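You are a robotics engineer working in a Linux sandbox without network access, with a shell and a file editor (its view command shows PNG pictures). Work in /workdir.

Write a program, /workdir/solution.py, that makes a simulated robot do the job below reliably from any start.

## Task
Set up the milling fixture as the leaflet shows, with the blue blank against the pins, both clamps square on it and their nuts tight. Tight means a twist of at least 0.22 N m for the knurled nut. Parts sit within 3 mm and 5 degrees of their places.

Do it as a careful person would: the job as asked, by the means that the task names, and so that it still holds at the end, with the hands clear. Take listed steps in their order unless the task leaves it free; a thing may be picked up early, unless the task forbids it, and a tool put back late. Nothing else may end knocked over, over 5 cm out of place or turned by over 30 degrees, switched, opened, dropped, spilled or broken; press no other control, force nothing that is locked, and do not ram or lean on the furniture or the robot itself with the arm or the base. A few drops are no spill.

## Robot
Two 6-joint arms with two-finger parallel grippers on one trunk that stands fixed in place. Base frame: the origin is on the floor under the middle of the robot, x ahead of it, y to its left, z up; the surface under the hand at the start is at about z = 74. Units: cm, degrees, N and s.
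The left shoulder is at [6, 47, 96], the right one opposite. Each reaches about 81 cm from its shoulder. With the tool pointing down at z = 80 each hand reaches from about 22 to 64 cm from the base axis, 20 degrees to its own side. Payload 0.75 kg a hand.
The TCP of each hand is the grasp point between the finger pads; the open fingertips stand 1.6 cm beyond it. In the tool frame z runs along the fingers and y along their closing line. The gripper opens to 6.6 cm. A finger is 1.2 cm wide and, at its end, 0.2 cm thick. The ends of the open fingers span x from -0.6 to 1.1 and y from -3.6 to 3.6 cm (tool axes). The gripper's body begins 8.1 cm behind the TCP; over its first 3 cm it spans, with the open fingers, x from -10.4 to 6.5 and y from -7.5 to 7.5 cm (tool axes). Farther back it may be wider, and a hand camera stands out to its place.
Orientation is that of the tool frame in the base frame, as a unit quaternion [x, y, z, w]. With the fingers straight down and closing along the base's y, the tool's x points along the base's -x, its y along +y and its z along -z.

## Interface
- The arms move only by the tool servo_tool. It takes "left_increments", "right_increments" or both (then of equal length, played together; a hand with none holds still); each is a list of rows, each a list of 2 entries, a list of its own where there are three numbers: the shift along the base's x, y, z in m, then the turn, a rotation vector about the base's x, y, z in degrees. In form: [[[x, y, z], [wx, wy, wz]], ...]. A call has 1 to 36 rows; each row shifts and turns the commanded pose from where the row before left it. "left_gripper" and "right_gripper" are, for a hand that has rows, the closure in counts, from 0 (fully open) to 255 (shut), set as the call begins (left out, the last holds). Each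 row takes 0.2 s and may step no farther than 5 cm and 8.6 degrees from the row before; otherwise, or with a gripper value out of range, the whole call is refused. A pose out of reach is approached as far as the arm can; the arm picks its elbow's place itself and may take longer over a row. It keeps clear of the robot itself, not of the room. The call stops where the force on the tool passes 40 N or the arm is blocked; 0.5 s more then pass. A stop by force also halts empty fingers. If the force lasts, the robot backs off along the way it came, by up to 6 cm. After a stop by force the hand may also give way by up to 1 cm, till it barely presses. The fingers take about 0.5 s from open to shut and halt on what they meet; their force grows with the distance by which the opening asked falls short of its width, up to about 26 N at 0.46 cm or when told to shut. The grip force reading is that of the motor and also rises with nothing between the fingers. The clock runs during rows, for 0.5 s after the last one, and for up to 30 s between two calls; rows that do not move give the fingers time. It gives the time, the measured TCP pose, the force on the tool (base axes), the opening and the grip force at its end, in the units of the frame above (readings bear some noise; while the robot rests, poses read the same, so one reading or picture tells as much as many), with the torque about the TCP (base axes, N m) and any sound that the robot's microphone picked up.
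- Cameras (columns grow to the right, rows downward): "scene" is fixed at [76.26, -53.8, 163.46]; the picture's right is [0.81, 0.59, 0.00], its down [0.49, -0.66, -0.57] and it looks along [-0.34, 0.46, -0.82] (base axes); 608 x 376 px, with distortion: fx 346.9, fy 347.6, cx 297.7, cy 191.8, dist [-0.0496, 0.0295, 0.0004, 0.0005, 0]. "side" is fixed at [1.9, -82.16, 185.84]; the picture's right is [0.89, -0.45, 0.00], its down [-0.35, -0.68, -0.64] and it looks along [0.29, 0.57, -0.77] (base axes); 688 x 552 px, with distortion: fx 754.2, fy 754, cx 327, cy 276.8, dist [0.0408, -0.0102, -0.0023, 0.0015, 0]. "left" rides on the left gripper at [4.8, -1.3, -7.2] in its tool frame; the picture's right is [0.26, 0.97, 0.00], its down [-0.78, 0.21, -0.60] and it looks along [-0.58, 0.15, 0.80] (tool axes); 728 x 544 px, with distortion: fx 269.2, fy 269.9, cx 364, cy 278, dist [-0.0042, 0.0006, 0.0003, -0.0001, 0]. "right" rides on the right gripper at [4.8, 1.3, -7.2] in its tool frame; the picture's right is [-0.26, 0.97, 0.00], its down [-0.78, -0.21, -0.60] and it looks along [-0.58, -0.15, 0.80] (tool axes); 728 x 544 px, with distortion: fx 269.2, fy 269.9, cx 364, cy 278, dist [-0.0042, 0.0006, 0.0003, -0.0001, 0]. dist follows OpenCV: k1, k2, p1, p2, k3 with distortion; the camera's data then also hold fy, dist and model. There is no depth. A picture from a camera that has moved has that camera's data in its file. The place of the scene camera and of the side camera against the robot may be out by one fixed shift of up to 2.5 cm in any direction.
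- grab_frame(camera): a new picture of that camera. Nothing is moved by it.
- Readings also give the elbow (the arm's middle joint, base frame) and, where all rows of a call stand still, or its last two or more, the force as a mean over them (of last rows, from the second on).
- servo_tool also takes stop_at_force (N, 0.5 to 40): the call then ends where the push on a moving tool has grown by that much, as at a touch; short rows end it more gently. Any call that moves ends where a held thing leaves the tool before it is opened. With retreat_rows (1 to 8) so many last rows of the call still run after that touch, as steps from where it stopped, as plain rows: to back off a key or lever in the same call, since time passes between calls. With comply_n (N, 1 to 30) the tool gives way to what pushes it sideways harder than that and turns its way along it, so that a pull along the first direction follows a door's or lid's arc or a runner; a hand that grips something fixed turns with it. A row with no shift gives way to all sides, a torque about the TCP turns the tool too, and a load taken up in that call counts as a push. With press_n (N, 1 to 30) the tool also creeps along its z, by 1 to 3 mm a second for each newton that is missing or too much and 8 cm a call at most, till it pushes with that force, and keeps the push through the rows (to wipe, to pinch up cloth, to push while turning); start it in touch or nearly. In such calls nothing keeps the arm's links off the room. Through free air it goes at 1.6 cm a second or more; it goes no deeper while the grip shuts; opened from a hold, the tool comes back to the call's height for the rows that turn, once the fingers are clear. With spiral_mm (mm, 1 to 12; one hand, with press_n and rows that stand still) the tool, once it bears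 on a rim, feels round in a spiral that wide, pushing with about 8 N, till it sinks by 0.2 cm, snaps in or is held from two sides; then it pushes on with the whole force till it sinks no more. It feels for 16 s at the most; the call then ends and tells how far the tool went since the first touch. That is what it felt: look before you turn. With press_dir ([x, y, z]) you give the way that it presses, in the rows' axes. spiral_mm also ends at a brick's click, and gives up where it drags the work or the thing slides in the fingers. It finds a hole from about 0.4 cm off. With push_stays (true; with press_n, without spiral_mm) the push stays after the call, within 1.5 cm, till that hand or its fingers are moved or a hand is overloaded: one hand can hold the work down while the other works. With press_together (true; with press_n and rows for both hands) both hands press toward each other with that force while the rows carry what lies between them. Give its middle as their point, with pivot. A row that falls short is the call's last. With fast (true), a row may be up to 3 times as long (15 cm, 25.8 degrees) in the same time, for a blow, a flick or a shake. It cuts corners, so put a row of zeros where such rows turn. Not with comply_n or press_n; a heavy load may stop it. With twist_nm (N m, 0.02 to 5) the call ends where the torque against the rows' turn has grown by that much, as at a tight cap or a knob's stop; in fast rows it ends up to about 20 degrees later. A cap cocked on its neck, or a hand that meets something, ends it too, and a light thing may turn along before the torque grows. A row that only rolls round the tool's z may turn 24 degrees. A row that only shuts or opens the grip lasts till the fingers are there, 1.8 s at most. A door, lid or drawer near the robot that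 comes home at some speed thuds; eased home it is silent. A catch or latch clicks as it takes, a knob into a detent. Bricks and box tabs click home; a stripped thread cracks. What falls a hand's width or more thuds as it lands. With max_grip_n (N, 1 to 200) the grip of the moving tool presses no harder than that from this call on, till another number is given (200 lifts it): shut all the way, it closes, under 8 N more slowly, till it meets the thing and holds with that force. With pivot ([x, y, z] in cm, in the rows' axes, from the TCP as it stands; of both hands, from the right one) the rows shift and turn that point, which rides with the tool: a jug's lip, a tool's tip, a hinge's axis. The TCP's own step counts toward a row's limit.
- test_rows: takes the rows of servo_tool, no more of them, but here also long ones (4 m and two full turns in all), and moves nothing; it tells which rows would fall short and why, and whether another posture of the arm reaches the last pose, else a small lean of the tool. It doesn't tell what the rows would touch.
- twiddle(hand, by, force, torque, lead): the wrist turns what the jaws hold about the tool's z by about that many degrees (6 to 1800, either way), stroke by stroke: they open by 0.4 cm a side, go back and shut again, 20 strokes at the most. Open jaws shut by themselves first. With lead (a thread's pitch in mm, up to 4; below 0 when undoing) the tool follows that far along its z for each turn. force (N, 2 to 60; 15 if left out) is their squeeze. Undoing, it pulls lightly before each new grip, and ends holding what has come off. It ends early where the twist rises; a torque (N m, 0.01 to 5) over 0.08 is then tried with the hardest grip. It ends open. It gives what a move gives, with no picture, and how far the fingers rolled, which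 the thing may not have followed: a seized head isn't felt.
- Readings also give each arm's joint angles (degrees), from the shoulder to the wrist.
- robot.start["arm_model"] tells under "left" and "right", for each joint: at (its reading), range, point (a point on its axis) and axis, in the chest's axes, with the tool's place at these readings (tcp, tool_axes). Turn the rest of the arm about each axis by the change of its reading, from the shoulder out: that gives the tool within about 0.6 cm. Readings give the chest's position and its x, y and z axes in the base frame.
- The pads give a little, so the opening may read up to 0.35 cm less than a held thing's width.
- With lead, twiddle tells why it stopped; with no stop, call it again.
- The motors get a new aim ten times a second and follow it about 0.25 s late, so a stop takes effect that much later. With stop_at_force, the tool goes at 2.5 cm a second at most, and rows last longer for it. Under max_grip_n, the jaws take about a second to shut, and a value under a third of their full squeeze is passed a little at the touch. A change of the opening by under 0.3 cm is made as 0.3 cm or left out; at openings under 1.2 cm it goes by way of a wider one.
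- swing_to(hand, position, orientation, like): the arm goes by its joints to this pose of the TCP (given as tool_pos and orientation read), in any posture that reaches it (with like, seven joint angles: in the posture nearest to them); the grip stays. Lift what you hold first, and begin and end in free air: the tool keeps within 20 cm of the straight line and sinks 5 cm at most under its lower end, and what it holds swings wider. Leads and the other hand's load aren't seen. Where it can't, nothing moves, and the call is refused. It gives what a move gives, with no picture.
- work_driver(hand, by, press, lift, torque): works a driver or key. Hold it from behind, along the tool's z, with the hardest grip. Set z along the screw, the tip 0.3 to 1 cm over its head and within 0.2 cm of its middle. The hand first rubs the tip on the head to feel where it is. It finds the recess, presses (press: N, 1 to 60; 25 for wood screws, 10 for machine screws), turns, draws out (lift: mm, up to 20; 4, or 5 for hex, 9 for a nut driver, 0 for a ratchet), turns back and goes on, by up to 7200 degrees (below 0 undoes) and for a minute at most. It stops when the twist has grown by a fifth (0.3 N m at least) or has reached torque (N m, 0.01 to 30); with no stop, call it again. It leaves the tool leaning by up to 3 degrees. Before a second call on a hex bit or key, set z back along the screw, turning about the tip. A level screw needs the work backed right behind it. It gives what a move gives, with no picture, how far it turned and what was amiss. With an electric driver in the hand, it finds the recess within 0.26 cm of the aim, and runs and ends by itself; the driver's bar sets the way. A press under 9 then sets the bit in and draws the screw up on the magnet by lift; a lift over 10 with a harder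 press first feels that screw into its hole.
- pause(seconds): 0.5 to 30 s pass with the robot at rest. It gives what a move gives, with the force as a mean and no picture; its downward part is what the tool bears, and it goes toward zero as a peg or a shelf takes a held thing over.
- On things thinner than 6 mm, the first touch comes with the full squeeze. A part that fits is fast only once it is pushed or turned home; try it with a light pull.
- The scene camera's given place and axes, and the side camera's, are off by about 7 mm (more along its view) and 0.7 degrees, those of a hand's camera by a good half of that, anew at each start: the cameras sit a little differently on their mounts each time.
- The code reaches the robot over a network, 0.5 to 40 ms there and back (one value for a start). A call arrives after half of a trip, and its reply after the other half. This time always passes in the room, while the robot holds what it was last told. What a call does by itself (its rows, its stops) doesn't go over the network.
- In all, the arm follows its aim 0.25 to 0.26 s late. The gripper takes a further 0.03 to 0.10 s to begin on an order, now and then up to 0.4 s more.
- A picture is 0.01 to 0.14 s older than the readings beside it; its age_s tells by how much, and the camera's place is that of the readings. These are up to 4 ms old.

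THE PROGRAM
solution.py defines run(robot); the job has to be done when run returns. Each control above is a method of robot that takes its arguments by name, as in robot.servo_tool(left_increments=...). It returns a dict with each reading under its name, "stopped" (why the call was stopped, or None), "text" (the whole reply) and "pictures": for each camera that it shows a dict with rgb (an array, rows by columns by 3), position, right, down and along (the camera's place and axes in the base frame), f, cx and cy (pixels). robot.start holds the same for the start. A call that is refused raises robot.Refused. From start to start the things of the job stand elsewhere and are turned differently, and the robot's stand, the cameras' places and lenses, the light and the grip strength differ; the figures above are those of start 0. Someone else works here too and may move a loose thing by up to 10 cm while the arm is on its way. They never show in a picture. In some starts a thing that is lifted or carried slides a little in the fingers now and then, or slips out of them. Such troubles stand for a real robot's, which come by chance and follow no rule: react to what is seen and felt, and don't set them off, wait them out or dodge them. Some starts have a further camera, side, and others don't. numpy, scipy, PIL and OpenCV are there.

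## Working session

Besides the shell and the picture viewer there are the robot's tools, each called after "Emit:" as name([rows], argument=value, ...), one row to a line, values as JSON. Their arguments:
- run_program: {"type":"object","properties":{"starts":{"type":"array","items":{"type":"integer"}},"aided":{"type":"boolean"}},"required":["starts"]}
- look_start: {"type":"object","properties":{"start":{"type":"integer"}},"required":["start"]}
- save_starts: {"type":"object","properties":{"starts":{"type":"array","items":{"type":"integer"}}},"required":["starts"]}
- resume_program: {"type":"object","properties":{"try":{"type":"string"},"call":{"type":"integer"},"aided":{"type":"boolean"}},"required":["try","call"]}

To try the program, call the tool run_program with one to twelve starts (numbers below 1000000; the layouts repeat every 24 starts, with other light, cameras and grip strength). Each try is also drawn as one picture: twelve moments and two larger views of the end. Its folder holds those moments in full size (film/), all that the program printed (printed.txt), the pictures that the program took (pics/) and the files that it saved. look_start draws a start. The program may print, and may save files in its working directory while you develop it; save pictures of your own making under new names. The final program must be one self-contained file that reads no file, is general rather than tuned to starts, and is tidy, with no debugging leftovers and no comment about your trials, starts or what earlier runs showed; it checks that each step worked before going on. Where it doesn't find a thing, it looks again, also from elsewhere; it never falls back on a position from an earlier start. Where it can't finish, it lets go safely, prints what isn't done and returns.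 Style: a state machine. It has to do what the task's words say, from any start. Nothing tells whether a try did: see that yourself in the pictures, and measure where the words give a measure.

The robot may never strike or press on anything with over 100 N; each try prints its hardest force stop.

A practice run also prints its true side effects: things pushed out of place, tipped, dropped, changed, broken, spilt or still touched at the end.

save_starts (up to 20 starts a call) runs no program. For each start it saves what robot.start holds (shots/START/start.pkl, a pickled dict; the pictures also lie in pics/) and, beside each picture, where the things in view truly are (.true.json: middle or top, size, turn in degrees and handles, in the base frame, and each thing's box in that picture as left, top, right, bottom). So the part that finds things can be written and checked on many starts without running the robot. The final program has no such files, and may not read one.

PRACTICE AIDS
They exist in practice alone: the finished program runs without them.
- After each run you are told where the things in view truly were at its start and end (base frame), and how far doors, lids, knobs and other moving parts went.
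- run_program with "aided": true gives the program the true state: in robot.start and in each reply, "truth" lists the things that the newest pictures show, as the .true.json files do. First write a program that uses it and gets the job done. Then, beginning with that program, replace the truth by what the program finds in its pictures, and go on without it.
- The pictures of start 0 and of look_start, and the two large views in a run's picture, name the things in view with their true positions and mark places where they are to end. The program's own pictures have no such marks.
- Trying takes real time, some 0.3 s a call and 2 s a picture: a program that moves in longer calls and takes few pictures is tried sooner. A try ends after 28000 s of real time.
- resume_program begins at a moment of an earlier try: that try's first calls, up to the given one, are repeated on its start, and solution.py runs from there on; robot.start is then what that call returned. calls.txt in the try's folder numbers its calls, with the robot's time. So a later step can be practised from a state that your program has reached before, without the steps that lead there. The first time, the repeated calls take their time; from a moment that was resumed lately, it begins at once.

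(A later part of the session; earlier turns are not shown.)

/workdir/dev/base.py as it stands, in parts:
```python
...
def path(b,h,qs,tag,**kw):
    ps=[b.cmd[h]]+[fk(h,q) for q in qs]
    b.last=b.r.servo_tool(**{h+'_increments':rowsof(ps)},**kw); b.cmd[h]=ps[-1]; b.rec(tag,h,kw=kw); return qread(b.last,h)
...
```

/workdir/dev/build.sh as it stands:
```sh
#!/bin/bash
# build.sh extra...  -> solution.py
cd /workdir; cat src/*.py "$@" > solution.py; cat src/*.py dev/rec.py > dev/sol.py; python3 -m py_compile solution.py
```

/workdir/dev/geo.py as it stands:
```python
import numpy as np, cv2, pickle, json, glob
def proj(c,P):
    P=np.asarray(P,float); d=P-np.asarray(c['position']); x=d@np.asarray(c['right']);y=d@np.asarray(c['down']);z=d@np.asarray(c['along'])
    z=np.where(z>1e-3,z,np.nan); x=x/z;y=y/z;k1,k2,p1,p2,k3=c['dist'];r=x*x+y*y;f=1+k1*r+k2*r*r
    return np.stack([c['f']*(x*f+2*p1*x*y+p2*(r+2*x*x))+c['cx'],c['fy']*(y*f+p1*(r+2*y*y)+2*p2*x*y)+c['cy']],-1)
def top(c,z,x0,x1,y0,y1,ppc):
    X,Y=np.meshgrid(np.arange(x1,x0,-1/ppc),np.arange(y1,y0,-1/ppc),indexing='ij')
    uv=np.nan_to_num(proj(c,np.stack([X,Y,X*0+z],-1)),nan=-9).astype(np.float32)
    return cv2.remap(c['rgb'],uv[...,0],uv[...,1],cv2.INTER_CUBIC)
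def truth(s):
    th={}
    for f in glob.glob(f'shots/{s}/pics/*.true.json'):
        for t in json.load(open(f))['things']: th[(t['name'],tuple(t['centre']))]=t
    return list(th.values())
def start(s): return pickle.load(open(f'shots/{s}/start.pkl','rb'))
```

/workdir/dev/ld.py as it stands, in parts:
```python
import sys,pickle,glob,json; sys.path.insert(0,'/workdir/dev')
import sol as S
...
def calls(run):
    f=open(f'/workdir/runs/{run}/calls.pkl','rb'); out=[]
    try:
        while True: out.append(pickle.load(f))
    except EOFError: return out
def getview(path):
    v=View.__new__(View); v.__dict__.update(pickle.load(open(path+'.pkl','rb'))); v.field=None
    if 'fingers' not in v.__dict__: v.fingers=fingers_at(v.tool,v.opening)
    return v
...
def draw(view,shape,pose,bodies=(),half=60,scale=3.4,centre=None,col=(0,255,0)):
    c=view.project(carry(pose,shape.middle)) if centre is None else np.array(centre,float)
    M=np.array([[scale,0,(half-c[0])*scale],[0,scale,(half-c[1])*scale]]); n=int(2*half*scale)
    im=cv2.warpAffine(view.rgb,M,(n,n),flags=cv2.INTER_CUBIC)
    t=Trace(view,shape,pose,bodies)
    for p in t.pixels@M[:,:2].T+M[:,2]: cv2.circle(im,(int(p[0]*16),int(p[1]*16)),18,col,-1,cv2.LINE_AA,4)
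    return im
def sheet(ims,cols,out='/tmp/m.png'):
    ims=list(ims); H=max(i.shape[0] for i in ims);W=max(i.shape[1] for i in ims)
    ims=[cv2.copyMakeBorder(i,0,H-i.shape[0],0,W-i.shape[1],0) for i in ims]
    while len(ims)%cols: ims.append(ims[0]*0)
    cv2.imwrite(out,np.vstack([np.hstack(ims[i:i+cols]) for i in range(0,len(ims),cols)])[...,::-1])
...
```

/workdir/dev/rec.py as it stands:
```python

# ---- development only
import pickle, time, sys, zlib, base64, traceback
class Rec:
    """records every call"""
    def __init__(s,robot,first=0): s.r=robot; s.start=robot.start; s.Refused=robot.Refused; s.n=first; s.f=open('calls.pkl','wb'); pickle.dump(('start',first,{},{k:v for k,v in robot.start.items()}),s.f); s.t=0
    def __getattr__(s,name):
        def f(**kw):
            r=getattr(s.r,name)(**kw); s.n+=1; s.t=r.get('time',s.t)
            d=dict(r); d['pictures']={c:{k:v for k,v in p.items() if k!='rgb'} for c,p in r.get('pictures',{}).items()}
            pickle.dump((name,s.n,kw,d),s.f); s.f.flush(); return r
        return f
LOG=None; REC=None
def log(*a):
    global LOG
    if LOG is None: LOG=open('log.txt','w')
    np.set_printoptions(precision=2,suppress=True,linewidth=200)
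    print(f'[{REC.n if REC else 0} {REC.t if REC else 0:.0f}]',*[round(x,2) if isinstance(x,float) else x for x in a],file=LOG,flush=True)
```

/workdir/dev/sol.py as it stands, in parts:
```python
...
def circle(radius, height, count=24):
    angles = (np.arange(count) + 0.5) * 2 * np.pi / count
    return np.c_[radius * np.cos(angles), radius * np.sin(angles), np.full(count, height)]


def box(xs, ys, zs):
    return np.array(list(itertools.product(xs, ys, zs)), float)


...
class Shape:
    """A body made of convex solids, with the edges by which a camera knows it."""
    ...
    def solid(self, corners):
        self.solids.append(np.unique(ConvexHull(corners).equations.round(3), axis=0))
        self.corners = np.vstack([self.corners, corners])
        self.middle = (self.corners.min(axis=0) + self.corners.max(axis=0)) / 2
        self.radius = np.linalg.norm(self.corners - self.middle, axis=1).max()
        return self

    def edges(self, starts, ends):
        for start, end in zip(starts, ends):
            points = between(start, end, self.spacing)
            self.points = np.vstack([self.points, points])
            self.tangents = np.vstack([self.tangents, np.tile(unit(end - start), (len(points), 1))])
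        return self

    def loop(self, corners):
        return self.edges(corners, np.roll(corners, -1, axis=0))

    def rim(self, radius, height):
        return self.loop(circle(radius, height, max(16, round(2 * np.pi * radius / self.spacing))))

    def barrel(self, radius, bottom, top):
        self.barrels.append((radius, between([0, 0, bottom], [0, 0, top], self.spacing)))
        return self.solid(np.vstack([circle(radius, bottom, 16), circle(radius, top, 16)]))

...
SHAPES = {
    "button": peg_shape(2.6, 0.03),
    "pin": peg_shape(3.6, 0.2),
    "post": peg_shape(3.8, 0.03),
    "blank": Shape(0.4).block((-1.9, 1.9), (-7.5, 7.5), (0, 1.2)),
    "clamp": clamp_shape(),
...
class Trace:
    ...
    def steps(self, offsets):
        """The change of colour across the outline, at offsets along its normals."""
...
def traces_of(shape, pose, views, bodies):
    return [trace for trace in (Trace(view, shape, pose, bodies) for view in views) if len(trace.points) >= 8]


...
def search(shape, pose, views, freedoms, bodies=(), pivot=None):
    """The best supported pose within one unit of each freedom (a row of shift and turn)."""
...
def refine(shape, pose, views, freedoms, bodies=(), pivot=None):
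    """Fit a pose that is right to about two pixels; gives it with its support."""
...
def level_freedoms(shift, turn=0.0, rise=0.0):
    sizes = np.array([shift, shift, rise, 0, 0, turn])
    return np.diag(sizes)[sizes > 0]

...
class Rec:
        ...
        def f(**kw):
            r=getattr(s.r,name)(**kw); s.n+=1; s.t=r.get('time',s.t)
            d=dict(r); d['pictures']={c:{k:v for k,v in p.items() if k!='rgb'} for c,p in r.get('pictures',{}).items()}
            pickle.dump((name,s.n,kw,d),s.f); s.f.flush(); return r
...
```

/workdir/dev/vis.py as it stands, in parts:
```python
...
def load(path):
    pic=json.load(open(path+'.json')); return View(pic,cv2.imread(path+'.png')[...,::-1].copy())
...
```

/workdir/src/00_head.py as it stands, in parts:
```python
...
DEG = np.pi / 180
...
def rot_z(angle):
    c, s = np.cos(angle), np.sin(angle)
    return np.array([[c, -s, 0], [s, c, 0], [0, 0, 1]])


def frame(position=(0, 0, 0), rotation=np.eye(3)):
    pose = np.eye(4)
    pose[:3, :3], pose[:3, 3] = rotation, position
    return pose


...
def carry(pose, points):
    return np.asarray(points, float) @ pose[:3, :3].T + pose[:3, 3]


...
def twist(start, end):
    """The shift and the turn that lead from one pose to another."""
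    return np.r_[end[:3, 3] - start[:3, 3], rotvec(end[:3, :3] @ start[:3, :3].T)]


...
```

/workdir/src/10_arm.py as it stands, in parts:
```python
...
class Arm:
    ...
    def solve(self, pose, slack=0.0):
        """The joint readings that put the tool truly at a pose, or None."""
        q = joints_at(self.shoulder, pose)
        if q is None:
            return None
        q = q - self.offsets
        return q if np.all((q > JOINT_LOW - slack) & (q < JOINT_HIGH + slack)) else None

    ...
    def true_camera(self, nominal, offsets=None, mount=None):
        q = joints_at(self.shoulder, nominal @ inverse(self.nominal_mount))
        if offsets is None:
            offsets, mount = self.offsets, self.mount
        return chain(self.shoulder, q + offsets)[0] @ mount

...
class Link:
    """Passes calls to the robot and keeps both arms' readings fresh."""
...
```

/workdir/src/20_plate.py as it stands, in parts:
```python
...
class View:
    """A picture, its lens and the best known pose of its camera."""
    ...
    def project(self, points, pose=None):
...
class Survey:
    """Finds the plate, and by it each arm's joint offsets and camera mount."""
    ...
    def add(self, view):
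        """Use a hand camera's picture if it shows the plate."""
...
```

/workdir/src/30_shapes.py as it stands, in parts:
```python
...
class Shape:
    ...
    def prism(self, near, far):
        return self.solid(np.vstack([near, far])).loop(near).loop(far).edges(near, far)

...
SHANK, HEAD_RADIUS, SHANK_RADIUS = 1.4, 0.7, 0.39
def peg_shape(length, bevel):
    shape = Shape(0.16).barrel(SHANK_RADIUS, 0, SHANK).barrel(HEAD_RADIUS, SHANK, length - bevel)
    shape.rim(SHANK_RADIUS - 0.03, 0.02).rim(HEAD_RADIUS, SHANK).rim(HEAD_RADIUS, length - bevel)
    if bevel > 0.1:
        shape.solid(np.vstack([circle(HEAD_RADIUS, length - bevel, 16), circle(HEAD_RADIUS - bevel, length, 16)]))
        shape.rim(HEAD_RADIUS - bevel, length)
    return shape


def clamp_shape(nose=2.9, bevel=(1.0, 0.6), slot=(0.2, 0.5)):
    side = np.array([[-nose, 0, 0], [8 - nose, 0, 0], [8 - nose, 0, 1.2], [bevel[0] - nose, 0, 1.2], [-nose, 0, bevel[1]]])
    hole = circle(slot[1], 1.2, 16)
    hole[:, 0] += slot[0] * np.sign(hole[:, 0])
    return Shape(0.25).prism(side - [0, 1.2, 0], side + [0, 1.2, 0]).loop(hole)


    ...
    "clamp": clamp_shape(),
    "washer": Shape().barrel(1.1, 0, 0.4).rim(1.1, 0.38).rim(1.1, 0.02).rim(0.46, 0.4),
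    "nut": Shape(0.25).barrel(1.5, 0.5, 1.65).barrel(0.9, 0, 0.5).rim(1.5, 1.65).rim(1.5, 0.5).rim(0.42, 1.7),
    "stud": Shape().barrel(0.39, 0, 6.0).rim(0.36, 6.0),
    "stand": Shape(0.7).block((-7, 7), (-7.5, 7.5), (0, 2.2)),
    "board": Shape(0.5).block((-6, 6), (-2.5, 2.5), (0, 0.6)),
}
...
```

View /tmp/m.png

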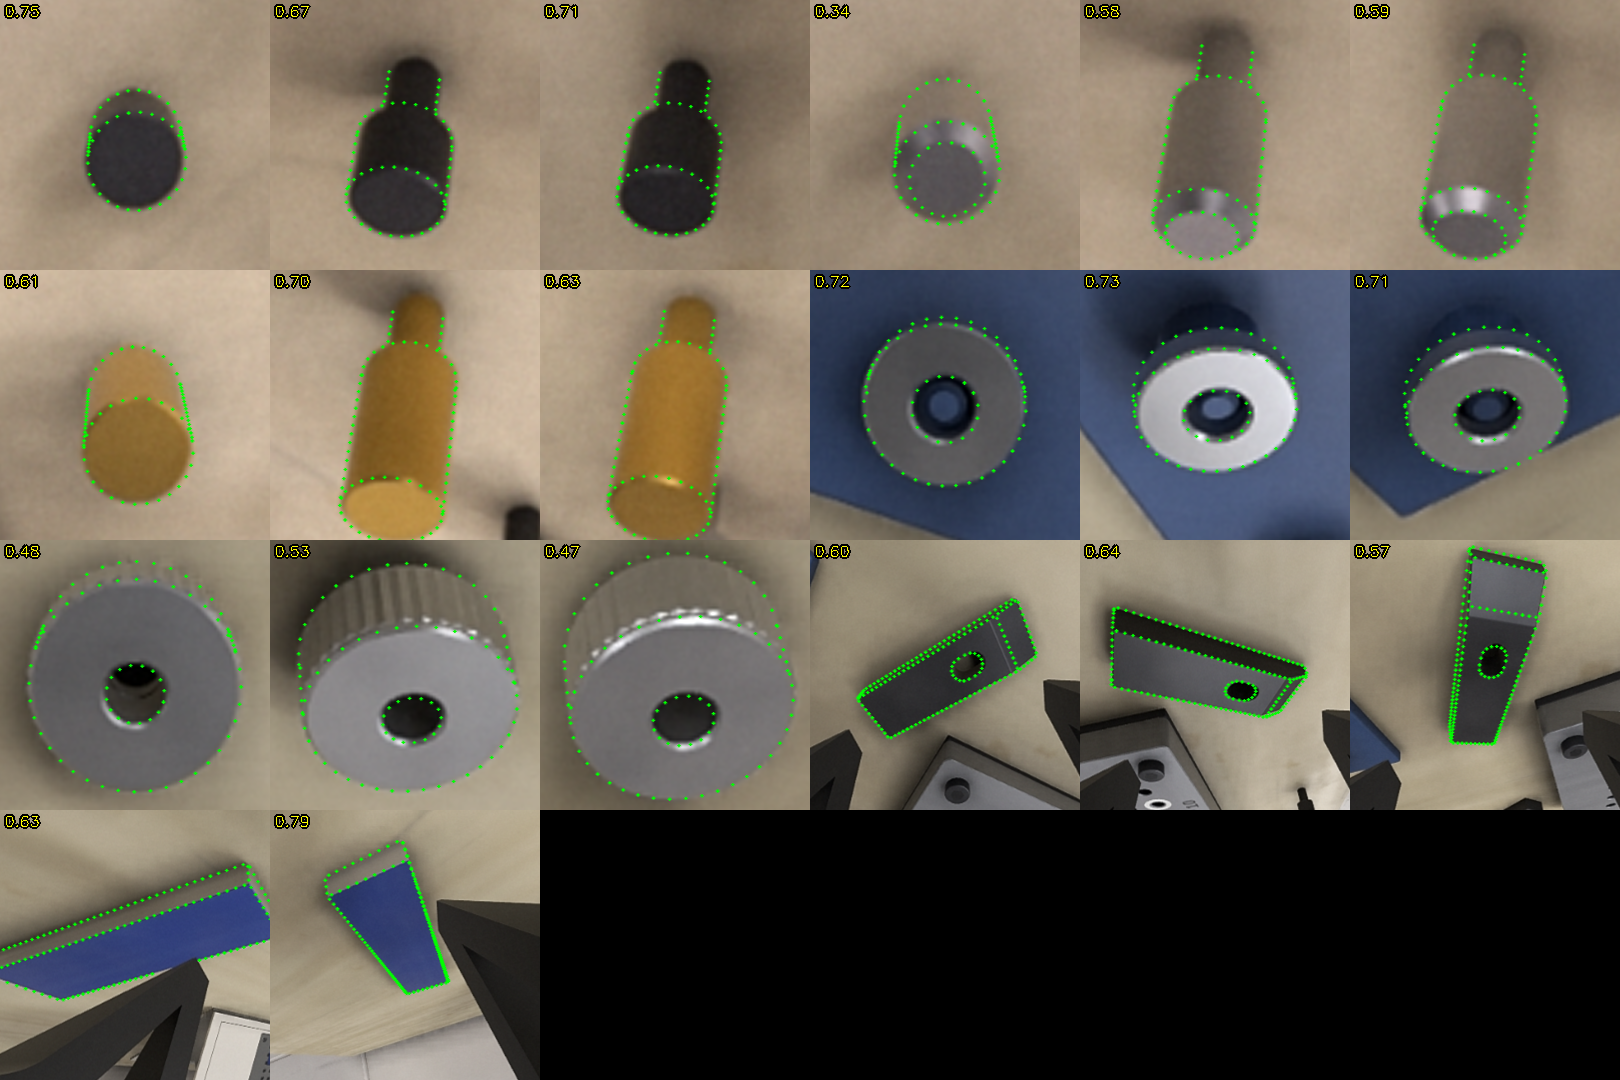

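```bash
cd /workdir; cat > /tmp/f.py <<'E'
import sys,os,time; sys.path.insert(0,'/workdir/dev')
from ld import *
R='/workdir/runs/010_start7/'
def sharp(sh,P,V):
    return np.mean(np.concatenate([t.steps(np.arange(-2.5,2.6,.5))[:,5]**3 for t in traces_of(sh,P,V,())]))
def scan(name,f,vals,P,V):
    s=[sharp(f(x),P,V) for x in vals]; print(name,'best',np.round(vals[int(np.argmax(s))],3),np.round(s,2))
def fitp(name,kind,p,yaw):
    V=[getview(R+name+str(i)) for i in range(3) if os.path.exists(R+name+str(i)+'.pkl')]
    sh=SHAPES[kind]; P=frame(p,rot_z(yaw*DEG)); P=P@frame([-sh.middle[0],0,0]); turn=.05 if yaw else 0
    P=search(sh,P,V,level_freedoms(.6,turn)); return refine(sh,P,V,level_freedoms(.5,turn,.3))[0],V
def only(fn):
    s=Shape(.05); s.solid(box((0,.01),(0,.01),(-9,-8.9))); fn(s); return s
P,V=fitp('clamp2','clamp',(39.1,-13.6,74),-32)
def slot(c,h,r):
    hole=circle(r,1.2,32); hole[:,0]+=h*np.sign(hole[:,0])+c; return only(lambda s:s.loop(hole))
best=max(((sharp(slot(c,h,r),P,V),c,h,r) for c in np.arange(-.15,.16,.05) for h in np.arange(.1,.35,.05) for r in np.arange(.4,.6,.025))); print('slot',best)
scan('bevel x',lambda x:only(lambda s:s.edges([np.array([x-2.9,-1,1.2])],[np.array([x-2.9,1,1.2])])),np.arange(1,1.6,.05),P,V)
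scan('bevel z',lambda x:only(lambda s:s.edges([np.array([-2.9,-1,x])],[np.array([-2.9,1,x])])),np.arange(.3,.9,.05),P,V)
P,V=fitp('washer','washer',(39,-29,75.7),0); print(P[:3,3])
scan('washer hole',lambda x:only(lambda s:s.rim(x,.38)),np.arange(.34,.6,.02),P,V)
scan('washer out',lambda x:only(lambda s:s.rim(x,.38)),np.arange(1,1.2,.02),P,V)
scan('washer post foot z',lambda x:only(lambda s:s.rim(.75,x)),np.arange(-1.5,-.5,.1),P,V)
P,V=fitp('nut','nut',(49.9,-42.1,74),0)
scan('nut hole',lambda x:only(lambda s:s.rim(x,1.68)),np.arange(.3,.56,.02),P,V)
scan('nut out',lambda x:only(lambda s:s.rim(x,1.65)),np.arange(1.36,1.6,.02),P,V)
P,V=fitp('post','post',(35.4,33.3,74),0)
scan('shank r',lambda x:Shape(.05).barrel(x,.2,.8),np.arange(.34,.46,.01),P,V[1:])
scan('head r',lambda x:Shape(.05).barrel(x,1.6,3.6),np.arange(.64,.76,.01),P,V[1:])
scan('tip',lambda x:Shape(.05).solid(np.vstack([circle(.39,x),circle(.39,1)])).rim(.39,x),np.arange(-.1,.3,.025),P,V[1:])
cal=pickle.load(open(R+'cal.pkl','rb')); plate=cal['plate']
C=calls('010_start7'); V=[getview(R+n) for n in ('clamp20','clamp21','button0')]
R4='/workdir/runs/010_start4/'; plate4=pickle.load(open(R4+'cal.pkl','rb'))['plate']; V4=[getview(R4+'grip0')]
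scan('stud h',lambda x:Shape(.05).solid(np.vstack([circle(.39,x),circle(.39,1)])).rim(.38,x),np.arange(5,7,.1),plate@frame([1,-4,0]),V[:1])
scan('stud h',lambda x:Shape(.05).solid(np.vstack([circle(.39,x),circle(.39,1)])).rim(.38,x),np.arange(5,7,.1),plate4@frame([1,-4,0]),V4)
scan('stud r',lambda x:Shape(.05).barrel(x,1,4),np.arange(.3,.46,.01),plate4@frame([1,-4,0]),V4)
ims=[draw(V[0],SHAPES['stud'],plate@frame([1,-4,0])),draw(V4[0],SHAPES['stud'],plate4@frame([1,-4,0]))]
V=[getview(R+'washer'+str(i)) for i in range(3)]
B=frame((39.7,-25.9,74),rot_z(-98*DEG)); B=search(SHAPES['board'],B,V,level_freedoms(.5,.04)); B,s=refine(SHAPES['board'],B,V,level_freedoms(.5,.04,.3)); print(B[:3,3],s)
ims+=[draw(v,SHAPES['board'],B,half=150,scale=1.36) for v in V[1:]]
V=[getview(R+n) for n in ('post1','post2','pin1','pin2')]
import json
t=[x for f in glob.glob('/workdir/shots/7/pics/*.true.json') for x in json.load(open(f))['things'] if 'stand' in x['name']][0]; print(t)
B=frame((*t['centre'][:2],74),rot_z(t['yaw']*DEG)); B=search(SHAPES['stand'],B,V,level_freedoms(.5,.04)); B,s=refine(SHAPES['stand'],B,V,level_freedoms(.5,.04,.3)); print(B[:3,3],s)
ims+=[draw(v,SHAPES['stand'],B,half=150,scale=1.36) for v in V]
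for v in V[:2]+[getview(R+'nut1'),V4[0]]:
    im=v.rgb.copy()
    for sh,p in v.fingers:
        for q in v.project(carry(p,sh.points[sh.points[:,2]>-6])): cv2.circle(im,(int(q[0]),int(q[1])),2,(0,255,0),-1)
    ims.append(cv2.resize(im,(408,305)))
sheet(ims,4)
E
python3 /tmp/f.py
```

```text
slot (np.float32(0.5120586), np.float64(-0.09999999999999999), np.float64(0.25000000000000006), np.float64(0.4750000000000001))
bevel x best 1.3 [0.02 0.02 0.01 0.01 0.   0.18 0.33 0.09 0.   0.   0.   0.01 0.01]
bevel z best 0.5 [0.06 0.1  0.18 0.33 0.54 0.37 0.36 0.38 0.11 0.05 0.02 0.01 0.01]
[ 39.32 -28.83  75.73]
washer hole best 0.44 [0.04 0.09 0.2  0.33 0.41 0.43 0.36 0.25 0.17 0.11 0.05 0.02 0.  ]
washer out best 1.1 [0.02 0.07 0.16 0.29 0.44 0.47 0.34 0.13 0.02 0.01]
washer post foot z best -0.9 [0.09 0.09 0.12 0.11 0.08 0.06 0.13 0.1  0.07 0.08]
nut hole best 0.42 [0.   0.01 0.04 0.11 0.21 0.34 0.43 0.43 0.34 0.27 0.17 0.07 0.02 0.01]
nut out best 1.5 [0.02 0.05 0.08 0.13 0.13 0.15 0.22 0.23 0.15 0.08 0.06 0.06]
shank r best 0.39 [0.18 0.24 0.31 0.36 0.4  0.41 0.4  0.36 0.31 0.25 0.18 0.13]
head r best 0.68 [0.2  0.28 0.37 0.43 0.46 0.45 0.4  0.32 0.24 0.16 0.09 0.05]
tip best 0.1 [0.18 0.19 0.21 0.25 0.28 0.31 0.36 0.4  0.4  0.35 0.29 0.23 0.19 0.18 0.16 0.16]
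stud h best 5.4 [0.02 0.1  0.18 0.09 0.34 0.11 0.19 0.04 0.03 0.08 0.   0.   0.   0.   0.   0.05 0.12 0.1  0.1  0.24]Traceback (most recent call last):
  File "/tmp/f.py", line 35, in <module>
    scan('stud h',lambda x:Shape(.05).solid(np.vstack([circle(.39,x),circle(.39,1)])).rim(.38,x),np.arange(5,7,.1),plate4@frame([1,-4,0]),V4)
    ~~~~^^^^^^^^^^^^^^^^^^^^^^^^^^^^^^^^^^^^^^^^^^^^^^^^^^^^^^^^^^^^^^^^^^^^^^^^^^^^^^^^^^^^^^^^^^^^^^^^^^^^^^^^^^^^^^^^^^^^^^^^^^^^^^^^^^^^^
  File "/tmp/f.py", line 7, in scan
    s=[sharp(f(x),P,V) for x in vals]; print(name,'best',np.round(vals[int(np.argmax(s))],3),np.round(s,2))
       ~~~~~^^^^^^^^^^
  File "/tmp/f.py", line 5, in sharp
    return np.mean(np.concatenate([t.steps(np.arange(-2.5,2.6,.5))[:,5]**3 for t in traces_of(sh,P,V,())]))
                   ~~~~~~~~~~~~~~^^^^^^^^^^^^^^^^^^^^^^^^^^^^^^^^^^^^^^^^^^^^^^^^^^^^^^^^^^^^^^^^^^^^^^^^^
ValueError: need at least one array to concatenate
```

View /tmp/m.png

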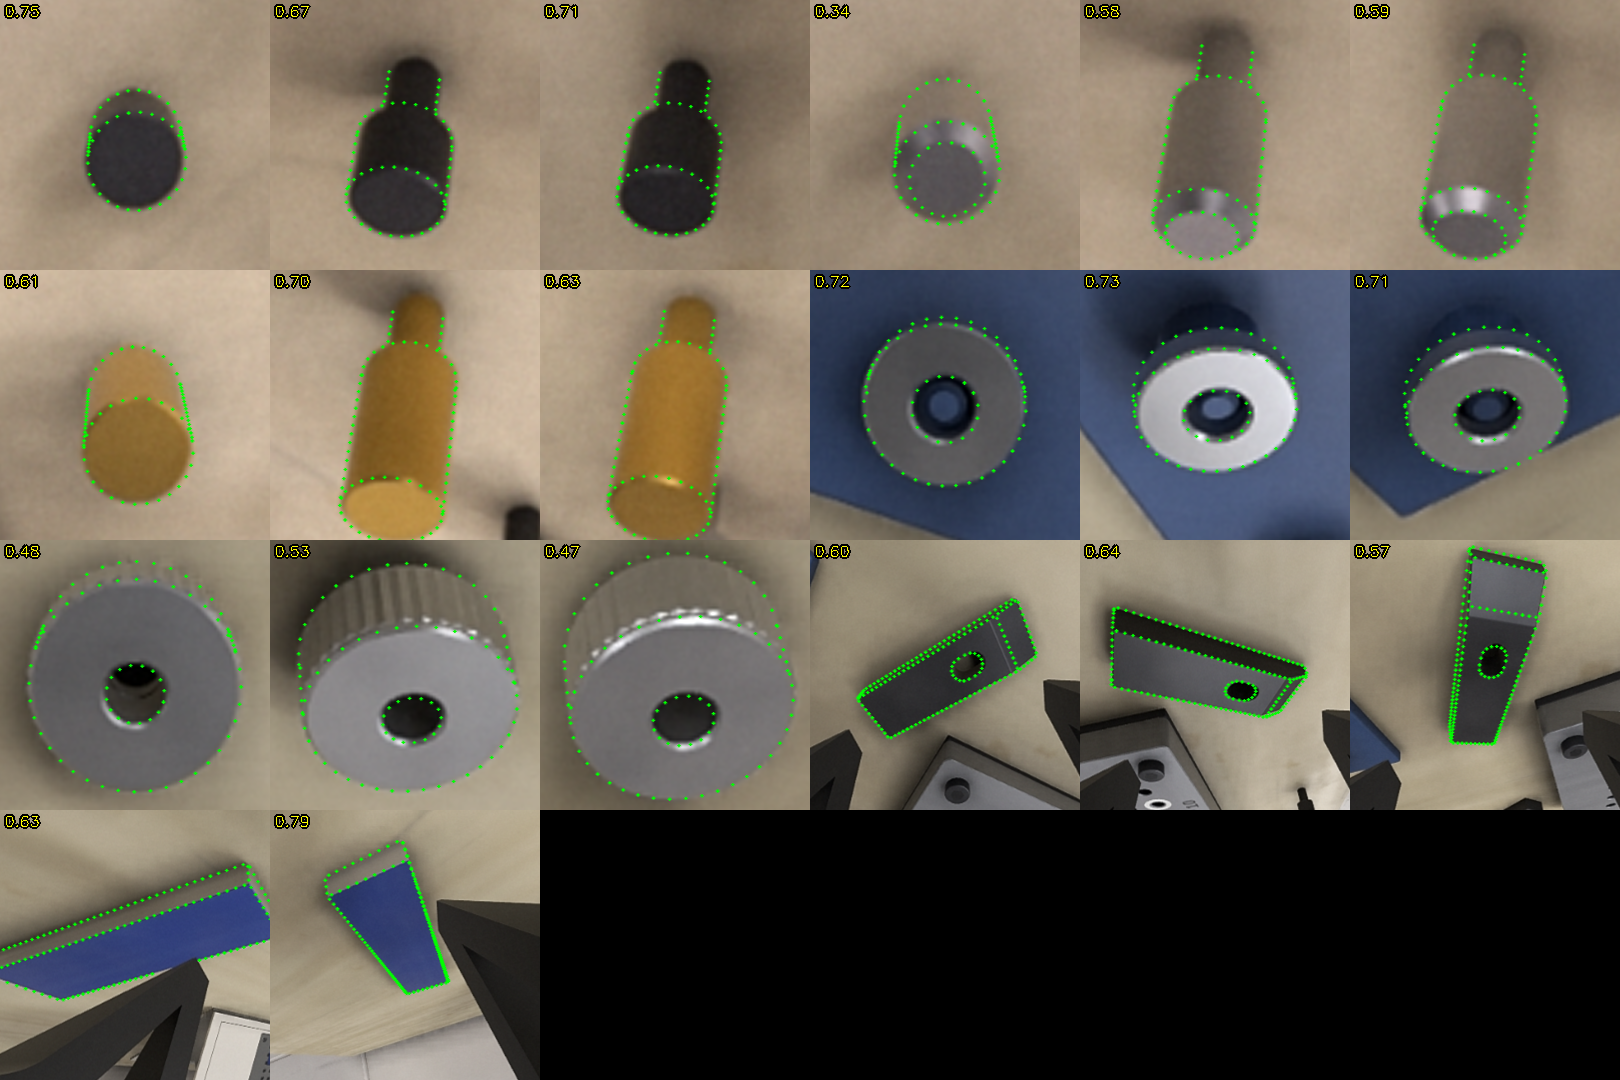

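```bash
cd /workdir; python3 - <<'E'
s=open('/tmp/f.py').read()
a=s.index("P,V=fitp('clamp2'"); b=s.index("cal=pickle.load")
s=s[:a]+s[b:]
s=s.replace("V4=[getview(R4+'grip0')]","V4=[getview(R4+'grip0')]; V4[0].fingers=[]")
s=s.replace("    return np.mean(np.concatenate([t.steps","    if not traces_of(sh,P,V,()): return 0\n    return np.mean(np.concatenate([t.steps")
open('/tmp/f.py','w').write(s)
E
sed -i 's/barrel(0.39, 0, 6.0).rim(0.36, 6.0)/barrel(0.39, 0, 5.4).rim(0.39, 5.38)/' src/30_shapes.py; bash dev/build.sh; python3 /tmp/f.py
```

```text
stud h best 5.4 [0.02 0.1  0.18 0.09 0.34 0.11 0.19 0.04 0.03 0.08 0.   0.   0.   0.   0.   0.05 0.12 0.1  0.1  0.24]
stud h best 6.4 [0.06 0.02 0.1  0.   0.   0.   0.   0.   0.12 0.13 0.12 0.1  0.09 0.08 0.14 0.09 0.03 0.07 0.04 0.06]
stud r best 0.39 [0.07 0.09 0.13 0.2  0.29 0.38 0.47 0.51 0.53 0.53 0.48 0.39 0.32 0.24 0.18 0.14 0.11]
[ 39.68 -25.83  74.18] 0.7185864320226129Traceback (most recent call last):
  File "/tmp/f.py", line 27, in <module>
    t=[x for f in glob.glob('/workdir/shots/7/pics/*.true.json') for x in json.load(open(f))['things'] if 'stand' in x['name']][0]; print(t)
      ~~~~~~~~~~~~~~~~~~~~~~~~~~~~~~~~~~~~~~~~~~~~~~~~~~~~~~~~~~~~~~~~~~~~~~~~~~~~~~~~~~~~~~~~~~~~~~~~~~~~~~~~~~~~~~~~~~~~~~~~~^^^
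IndexError: list index out of range
```

View /tmp/m.png

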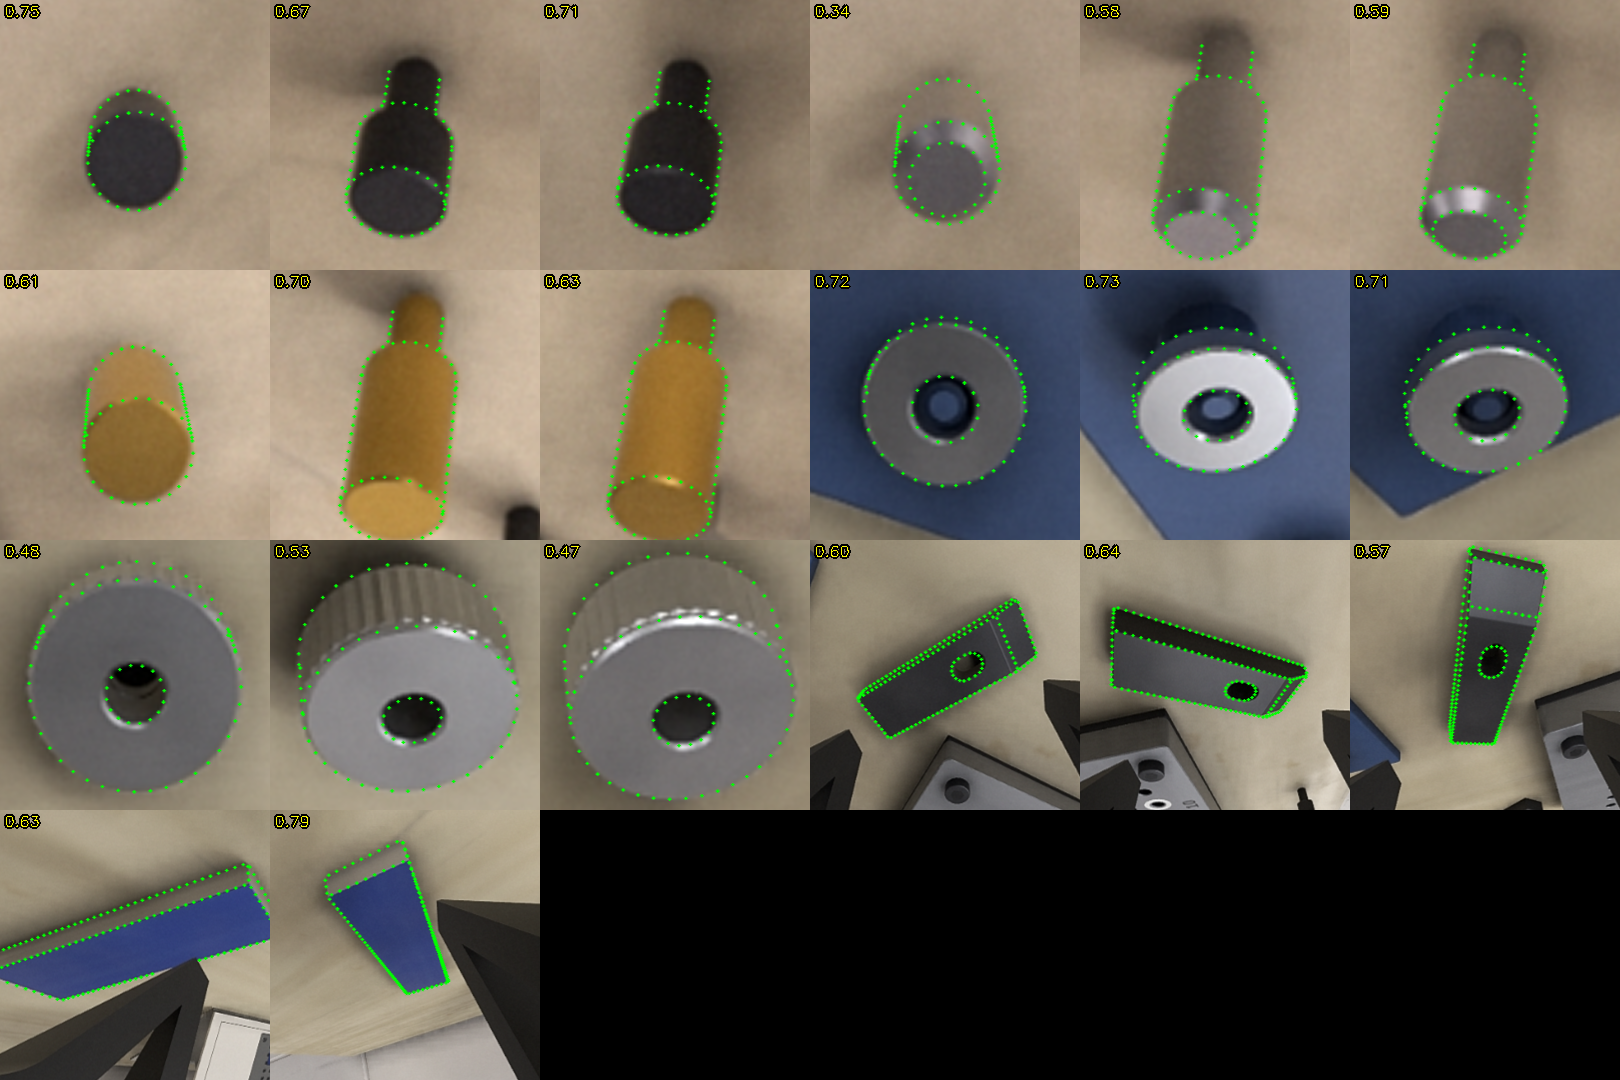

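```bash
cd /workdir; rm /tmp/m.png; python3 - <<'E'
s=open('/tmp/f.py').read()
s=s.replace("V=[getview(R+n) for n in ('post1','post2','pin1','pin2')]","V=[getview(R4+n) for n in ('lying0','lying1','pin1','pin2')]").replace("shots/7/","shots/4/")
open('/tmp/f.py','w').write(s)
E
python3 /tmp/f.py
```

```text
stud h best 5.4 [0.02 0.1  0.18 0.09 0.34 0.11 0.19 0.04 0.03 0.08 0.   0.   0.   0.   0.   0.05 0.12 0.1  0.1  0.24]
stud h best 6.4 [0.06 0.02 0.1  0.   0.   0.   0.   0.   0.12 0.13 0.12 0.1  0.09 0.08 0.14 0.09 0.03 0.07 0.04 0.06]
stud r best 0.39 [0.07 0.09 0.13 0.2  0.29 0.38 0.47 0.51 0.53 0.53 0.48 0.39 0.32 0.24 0.18 0.14 0.11]
[ 39.68 -25.83  74.18] 0.7185864320226129
{'name': 'pin stand', 'centre': [49.0, 27.0, 75.1], 'size': [14.0, 15.0, 2.2], 'yaw': -90.0, 'tilt': 0, 'foot_top_z': [74.0, 76.2], 'box': [308, 196, 362, 251]}
[49.09 27.77 73.77] 0.6997102299603722
```

View /tmp/m.png

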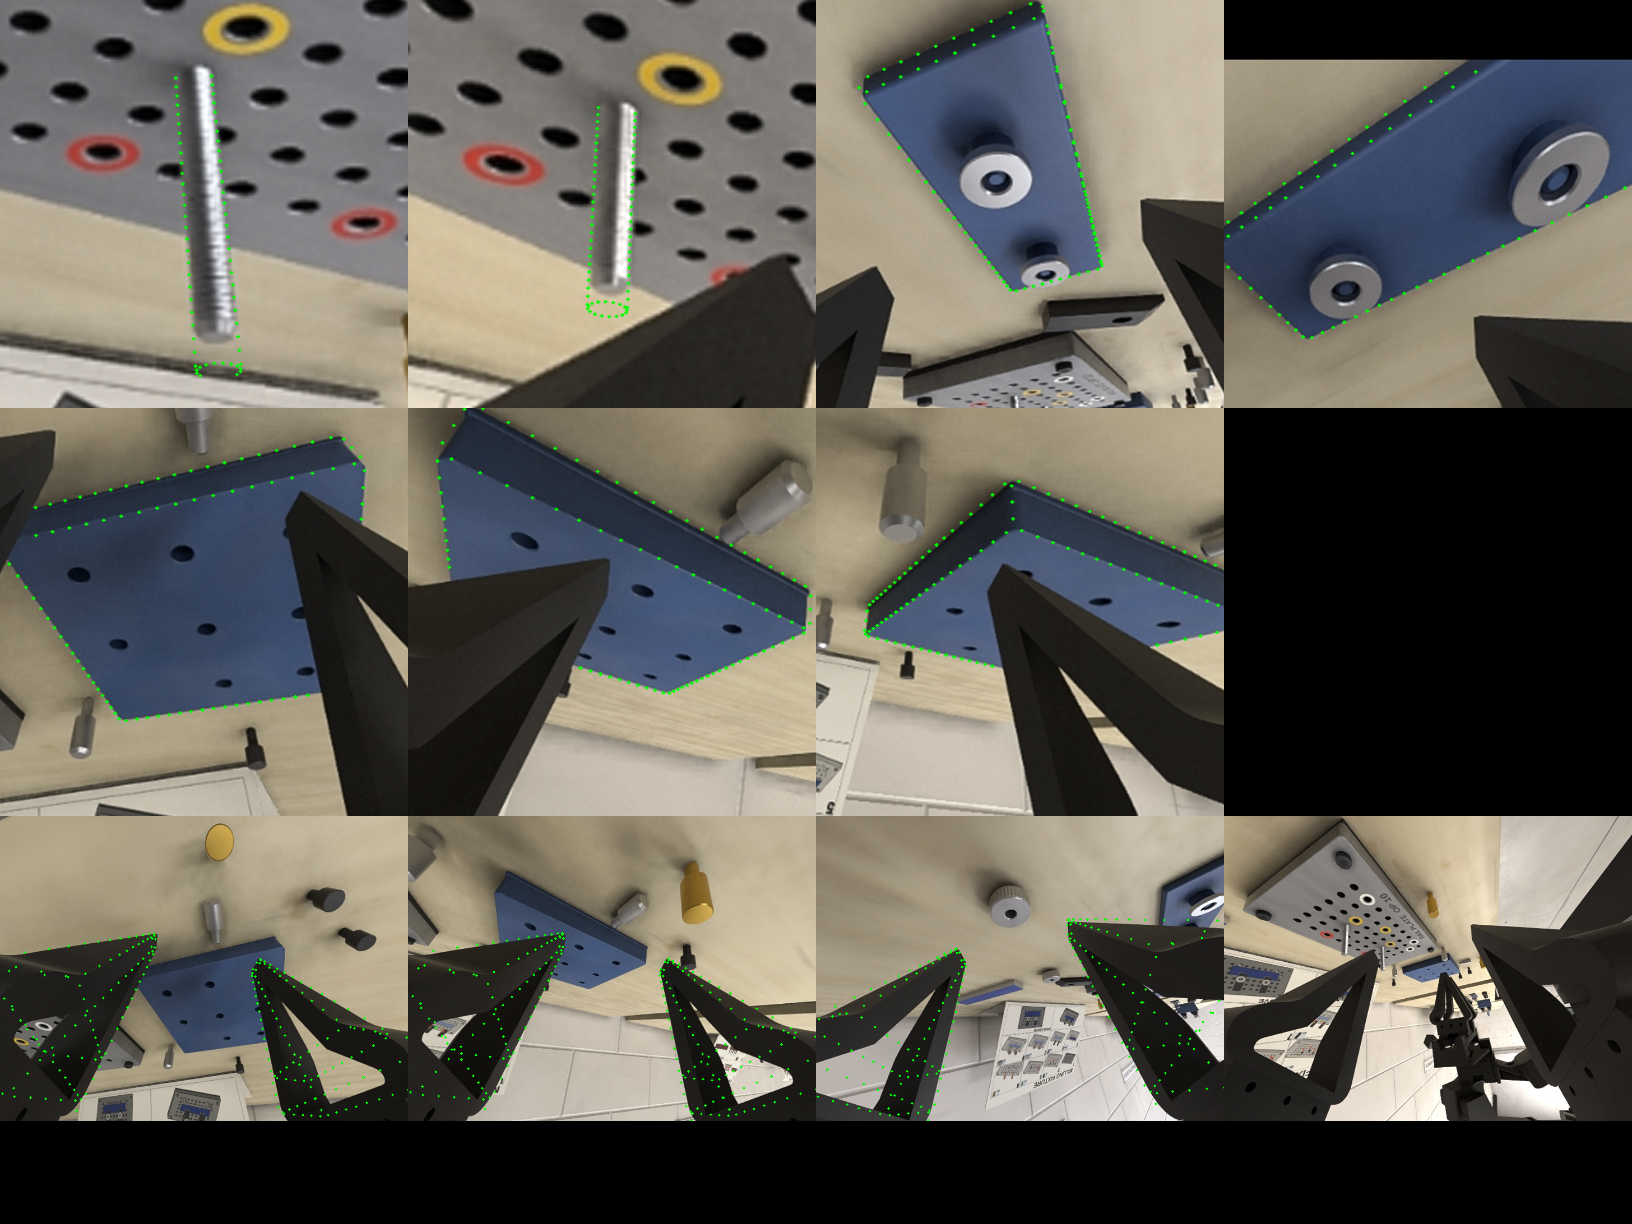

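```bash
cd /workdir; python3 - <<'E'
p='src/30_shapes.py'; s=open(p).read()
s=s.replace('''def clamp_shape(nose=2.9, bevel=(1.0, 0.6), slot=(0.2, 0.5)):
    side = np.array([[-nose, 0, 0], [8 - nose, 0, 0], [8 - nose, 0, 1.2], [bevel[0] - nose, 0, 1.2], [-nose, 0, bevel[1]]])
    hole = circle(slot[1], 1.2, 16)
    hole[:, 0] += slot[0] * np.sign(hole[:, 0])
    return Shape(0.25).prism(side - [0, 1.2, 0], side + [0, 1.2, 0]).loop(hole)
''','''def clamp_shape():
    """A strap clamp, its slot on the z axis and its nose toward -x."""
    side = np.array([[-2.8, 0, 0], [5.2, 0, 0], [5.2, 0, 1.2], [-1.5, 0, 1.2], [-2.8, 0, 0.5]])
    slot = circle(0.475, 1.2, 16)
    slot[:, 0] += 0.25 * np.sign(slot[:, 0])
    return Shape(0.25).prism(side - [0, 1.2, 0], side + [0, 1.2, 0]).loop(slot)
''')
s=s.replace("barrel(SHANK_RADIUS, 0, SHANK)","barrel(SHANK_RADIUS, 0.18, SHANK)").replace("shape.rim(SHANK_RADIUS - 0.03, 0.02)","shape.rim(SHANK_RADIUS, 0.18)")
s=s.replace("rim(0.46, 0.4)","rim(0.44, 0.38)").replace("barrel(0.39, 0, 5.4).rim(0.39, 5.38)","barrel(0.39, 0, 4.85).rim(0.39, 4.85)").replace("(0, 0.6))","(0, 0.8))")
open(p,'w').write(s)
E
bash dev/build.sh; cat > /tmp/f.py <<'E'
import sys,os,time; sys.path.insert(0,'/workdir/dev')
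from ld import *
import geo; os.chdir('/workdir')
def sharp(sh,P,V):
    if not traces_of(sh,P,V,()): return 0
    return np.mean(np.concatenate([t.steps(np.arange(-2.5,2.6,.5))[:,5]**3 for t in traces_of(sh,P,V,())]))
for st,names in ((7,(('button','button',(34.2,1.2,74)),('pin','pin',(33.7,18.9,74)),('post','post',(35.4,33.3,74)),('washer','washer',(39,-29,75.7)),('nut','nut',(49.9,-42.1,74)))),(4,(('pin','pin',(41.9,16,74)),('button','button',(42.7,40,74)),('nut','nut',(45.9,-35.9,74))))):
  run=f'010_start{st}'; C=calls(run); files=sorted(glob.glob(f'runs/{run}/pics/*.png')); files=[f for f in files if '/000_' not in f]
  grabs=[c for c in C if c[0]=='grab_frame']
  class R: start=C[0][3]; Refused=KeyError
  link=Link(R()); sv=Survey(link.arms.values(),74.0); VV=[]
  for f,c in list(zip(files,grabs))[:16]:
    cam=c[2]['camera']; p=dict(c[3]['pictures'][cam]); p['rgb']=cv2.imread(f)[...,::-1]; v=View(p); v.arm=link.arms[cam]; v.pose=v.arm.true_camera(v.nominal); sv.add(v); sv.solve(); VV.append(v)
  for doubt in ([.3,.3,.3],[1.2,.5,.5],[2,2,2],[2,.05,.05]):
    Survey.OFFSET_DOUBT[:3]=np.array(doubt)*DEG; sv.solve(); r=sv.solve(); print(st,doubt,'res',round(r,3),sv.values[:3],sv.values[3]/DEG)
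    for a in link.arms.values(): print('   ',a.side,a.offsets/DEG,twist(a.nominal_mount,a.mount)/[1,1,1,DEG,DEG,DEG])
    out=[]
    for name,kind,p in names:
        V=[getview(f'runs/{run}/{name}{i}') for i in range(3)]
        for v in V: v.pose=link.arms[v.arm].true_camera(v.nominal); v.fingers=[]
        sh=SHAPES[kind]; P=search(sh,frame(p),V,level_freedoms(1.2,0,.5)); P,s=refine(sh,P,V,level_freedoms(.5,0,.5)); out.append(P[:3,3]-p)
    print('    ',*out)
  for v in VV: v.pose=v.arm.true_camera(v.nominal)
  for y in (4,-4):
    hs=np.arange(4.5,5.3,.05); print('stud',hs[np.argmax([sharp(Shape(.05).solid(np.vstack([circle(.33,x),circle(.33,1)])).rim(.33,x),sv.plate@frame([1,y,0]),VV) for x in hs])])
E
python3 /tmp/f.py
```

```text
7 [0.3, 0.3, 0.3] res 0.563 [50.    0.31 76.36] 0.6788004537241593
    left [ 1.47 -0.45  0.45 -2.48  0.9  -0.05] [ 0.02  0.14 -0.05 -0.03  0.01 -0.01]
    right [ 1.46  0.08 -0.06 -2.48 -1.63  1.24] [-0.62  0.19  0.56 -0.35 -0.21 -0.  ]
     [-0.02  0.13 -0.07] [-0.13  0.14 -0.05] [-0.25  0.22 -0.04] [0.33 0.17 0.04] [ 0.45  0.37 -0.01]
7 [1.2, 0.5, 0.5] res 0.558 [49.99  0.33 76.37] 0.6827417747948417
    left [ 1.48 -0.48  0.48 -2.49  0.89 -0.05] [ 0.03  0.14 -0.04 -0.03  0.01 -0.01]
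    right [ 1.47  0.09 -0.07 -2.49 -1.63  1.24] [-0.62  0.19  0.55 -0.35 -0.21 -0.  ]
     [-0.02  0.14 -0.07] [-0.14  0.16 -0.04] [-0.27  0.23 -0.03] [0.33 0.18 0.04] [ 0.46  0.38 -0.01]
7 [2, 2, 2] res 0.558 [49.99  0.33 76.37] 0.6841275713264955
    left [ 1.48 -0.5   0.51 -2.49  0.89 -0.04] [ 0.03  0.14 -0.04 -0.03  0.01 -0.01]
    right [ 1.48  0.1  -0.08 -2.49 -1.63  1.25] [-0.62  0.19  0.54 -0.34 -0.21 -0.  ]
     [-0.03  0.15 -0.06] [-0.15  0.16 -0.04] [-0.28  0.23 -0.03] [0.34 0.18 0.05] [ 0.46  0.38 -0.  ]
7 [2, 0.05, 0.05] res 0.781 [50.05  0.25 76.31] 0.6372418206489311
    left [ 1.46 -0.14  0.1  -2.49  0.97 -0.02] [-0.    0.15 -0.11 -0.03  0.01 -0.01]
    right [ 1.38  0.04  0.01 -2.49 -1.66  1.2 ] [-0.6   0.19  0.61 -0.36 -0.21 -0.  ]
     [ 0.04  0.04 -0.12] [-0.01  0.03 -0.07] [-0.08  0.15 -0.05] [0.32 0.11 0.  ] [ 0.43  0.3  -0.05]
stud 4.899999999999999
stud 4.899999999999999
4 [0.3, 0.3, 0.3] res 0.86 [50.37  0.77 76.22] 0.6437498159323947
    left [-0.56  0.23 -0.11  3.76  0.47 -1.4 ] [ 0.18 -0.28  0.43 -0.21  0.07 -0.01]
    right [ 0.03  0.16 -0.24  2.   -2.47 -1.91] [-0.25  0.32 -0.31  0.04  0.15 -0.06]
     [ 0.22  0.72 -0.16] [-0.16  0.66 -0.23] [ 0.87  0.6  -0.07]
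4 [1.2, 0.5, 0.5] res 0.861 [50.37  0.77 76.21] 0.643336126820429
    left [-0.56  0.25 -0.12  3.77  0.47 -1.4 ] [ 0.18 -0.28  0.42 -0.21  0.07 -0.01]
    right [ 0.02  0.17 -0.25  2.   -2.47 -1.91] [-0.25  0.32 -0.32  0.04  0.15 -0.06]
     [ 0.22  0.72 -0.17] [-0.16  0.66 -0.24] [ 0.87  0.6  -0.07]
4 [2, 2, 2] res 0.861 [50.38  0.77 76.21] 0.643768838699235
    left [-0.56  0.25 -0.13  3.77  0.47 -1.4 ] [ 0.18 -0.28  0.42 -0.21  0.07 -0.01]
    right [ 0.02  0.17 -0.26  2.   -2.46 -1.91] [-0.25  0.32 -0.32  0.04  0.15 -0.06]
     [ 0.23  0.72 -0.17] [-0.15  0.66 -0.24] [ 0.88  0.6  -0.07]
4 [2, 0.05, 0.05] res 0.922 [50.32  0.77 76.26] 0.6350402534502698
    left [-0.6   0.1   0.    3.77  0.47 -1.42] [ 0.19 -0.29  0.45 -0.22  0.08 -0.01]
    right [ 0.05  0.01 -0.08  1.99 -2.49 -1.88] [-0.24  0.33 -0.3   0.05  0.15 -0.06]
     [ 0.16  0.72 -0.13] [-0.22  0.64 -0.2 ] [ 0.79  0.61 -0.04]
stud 4.899999999999999
stud 4.899999999999999
```

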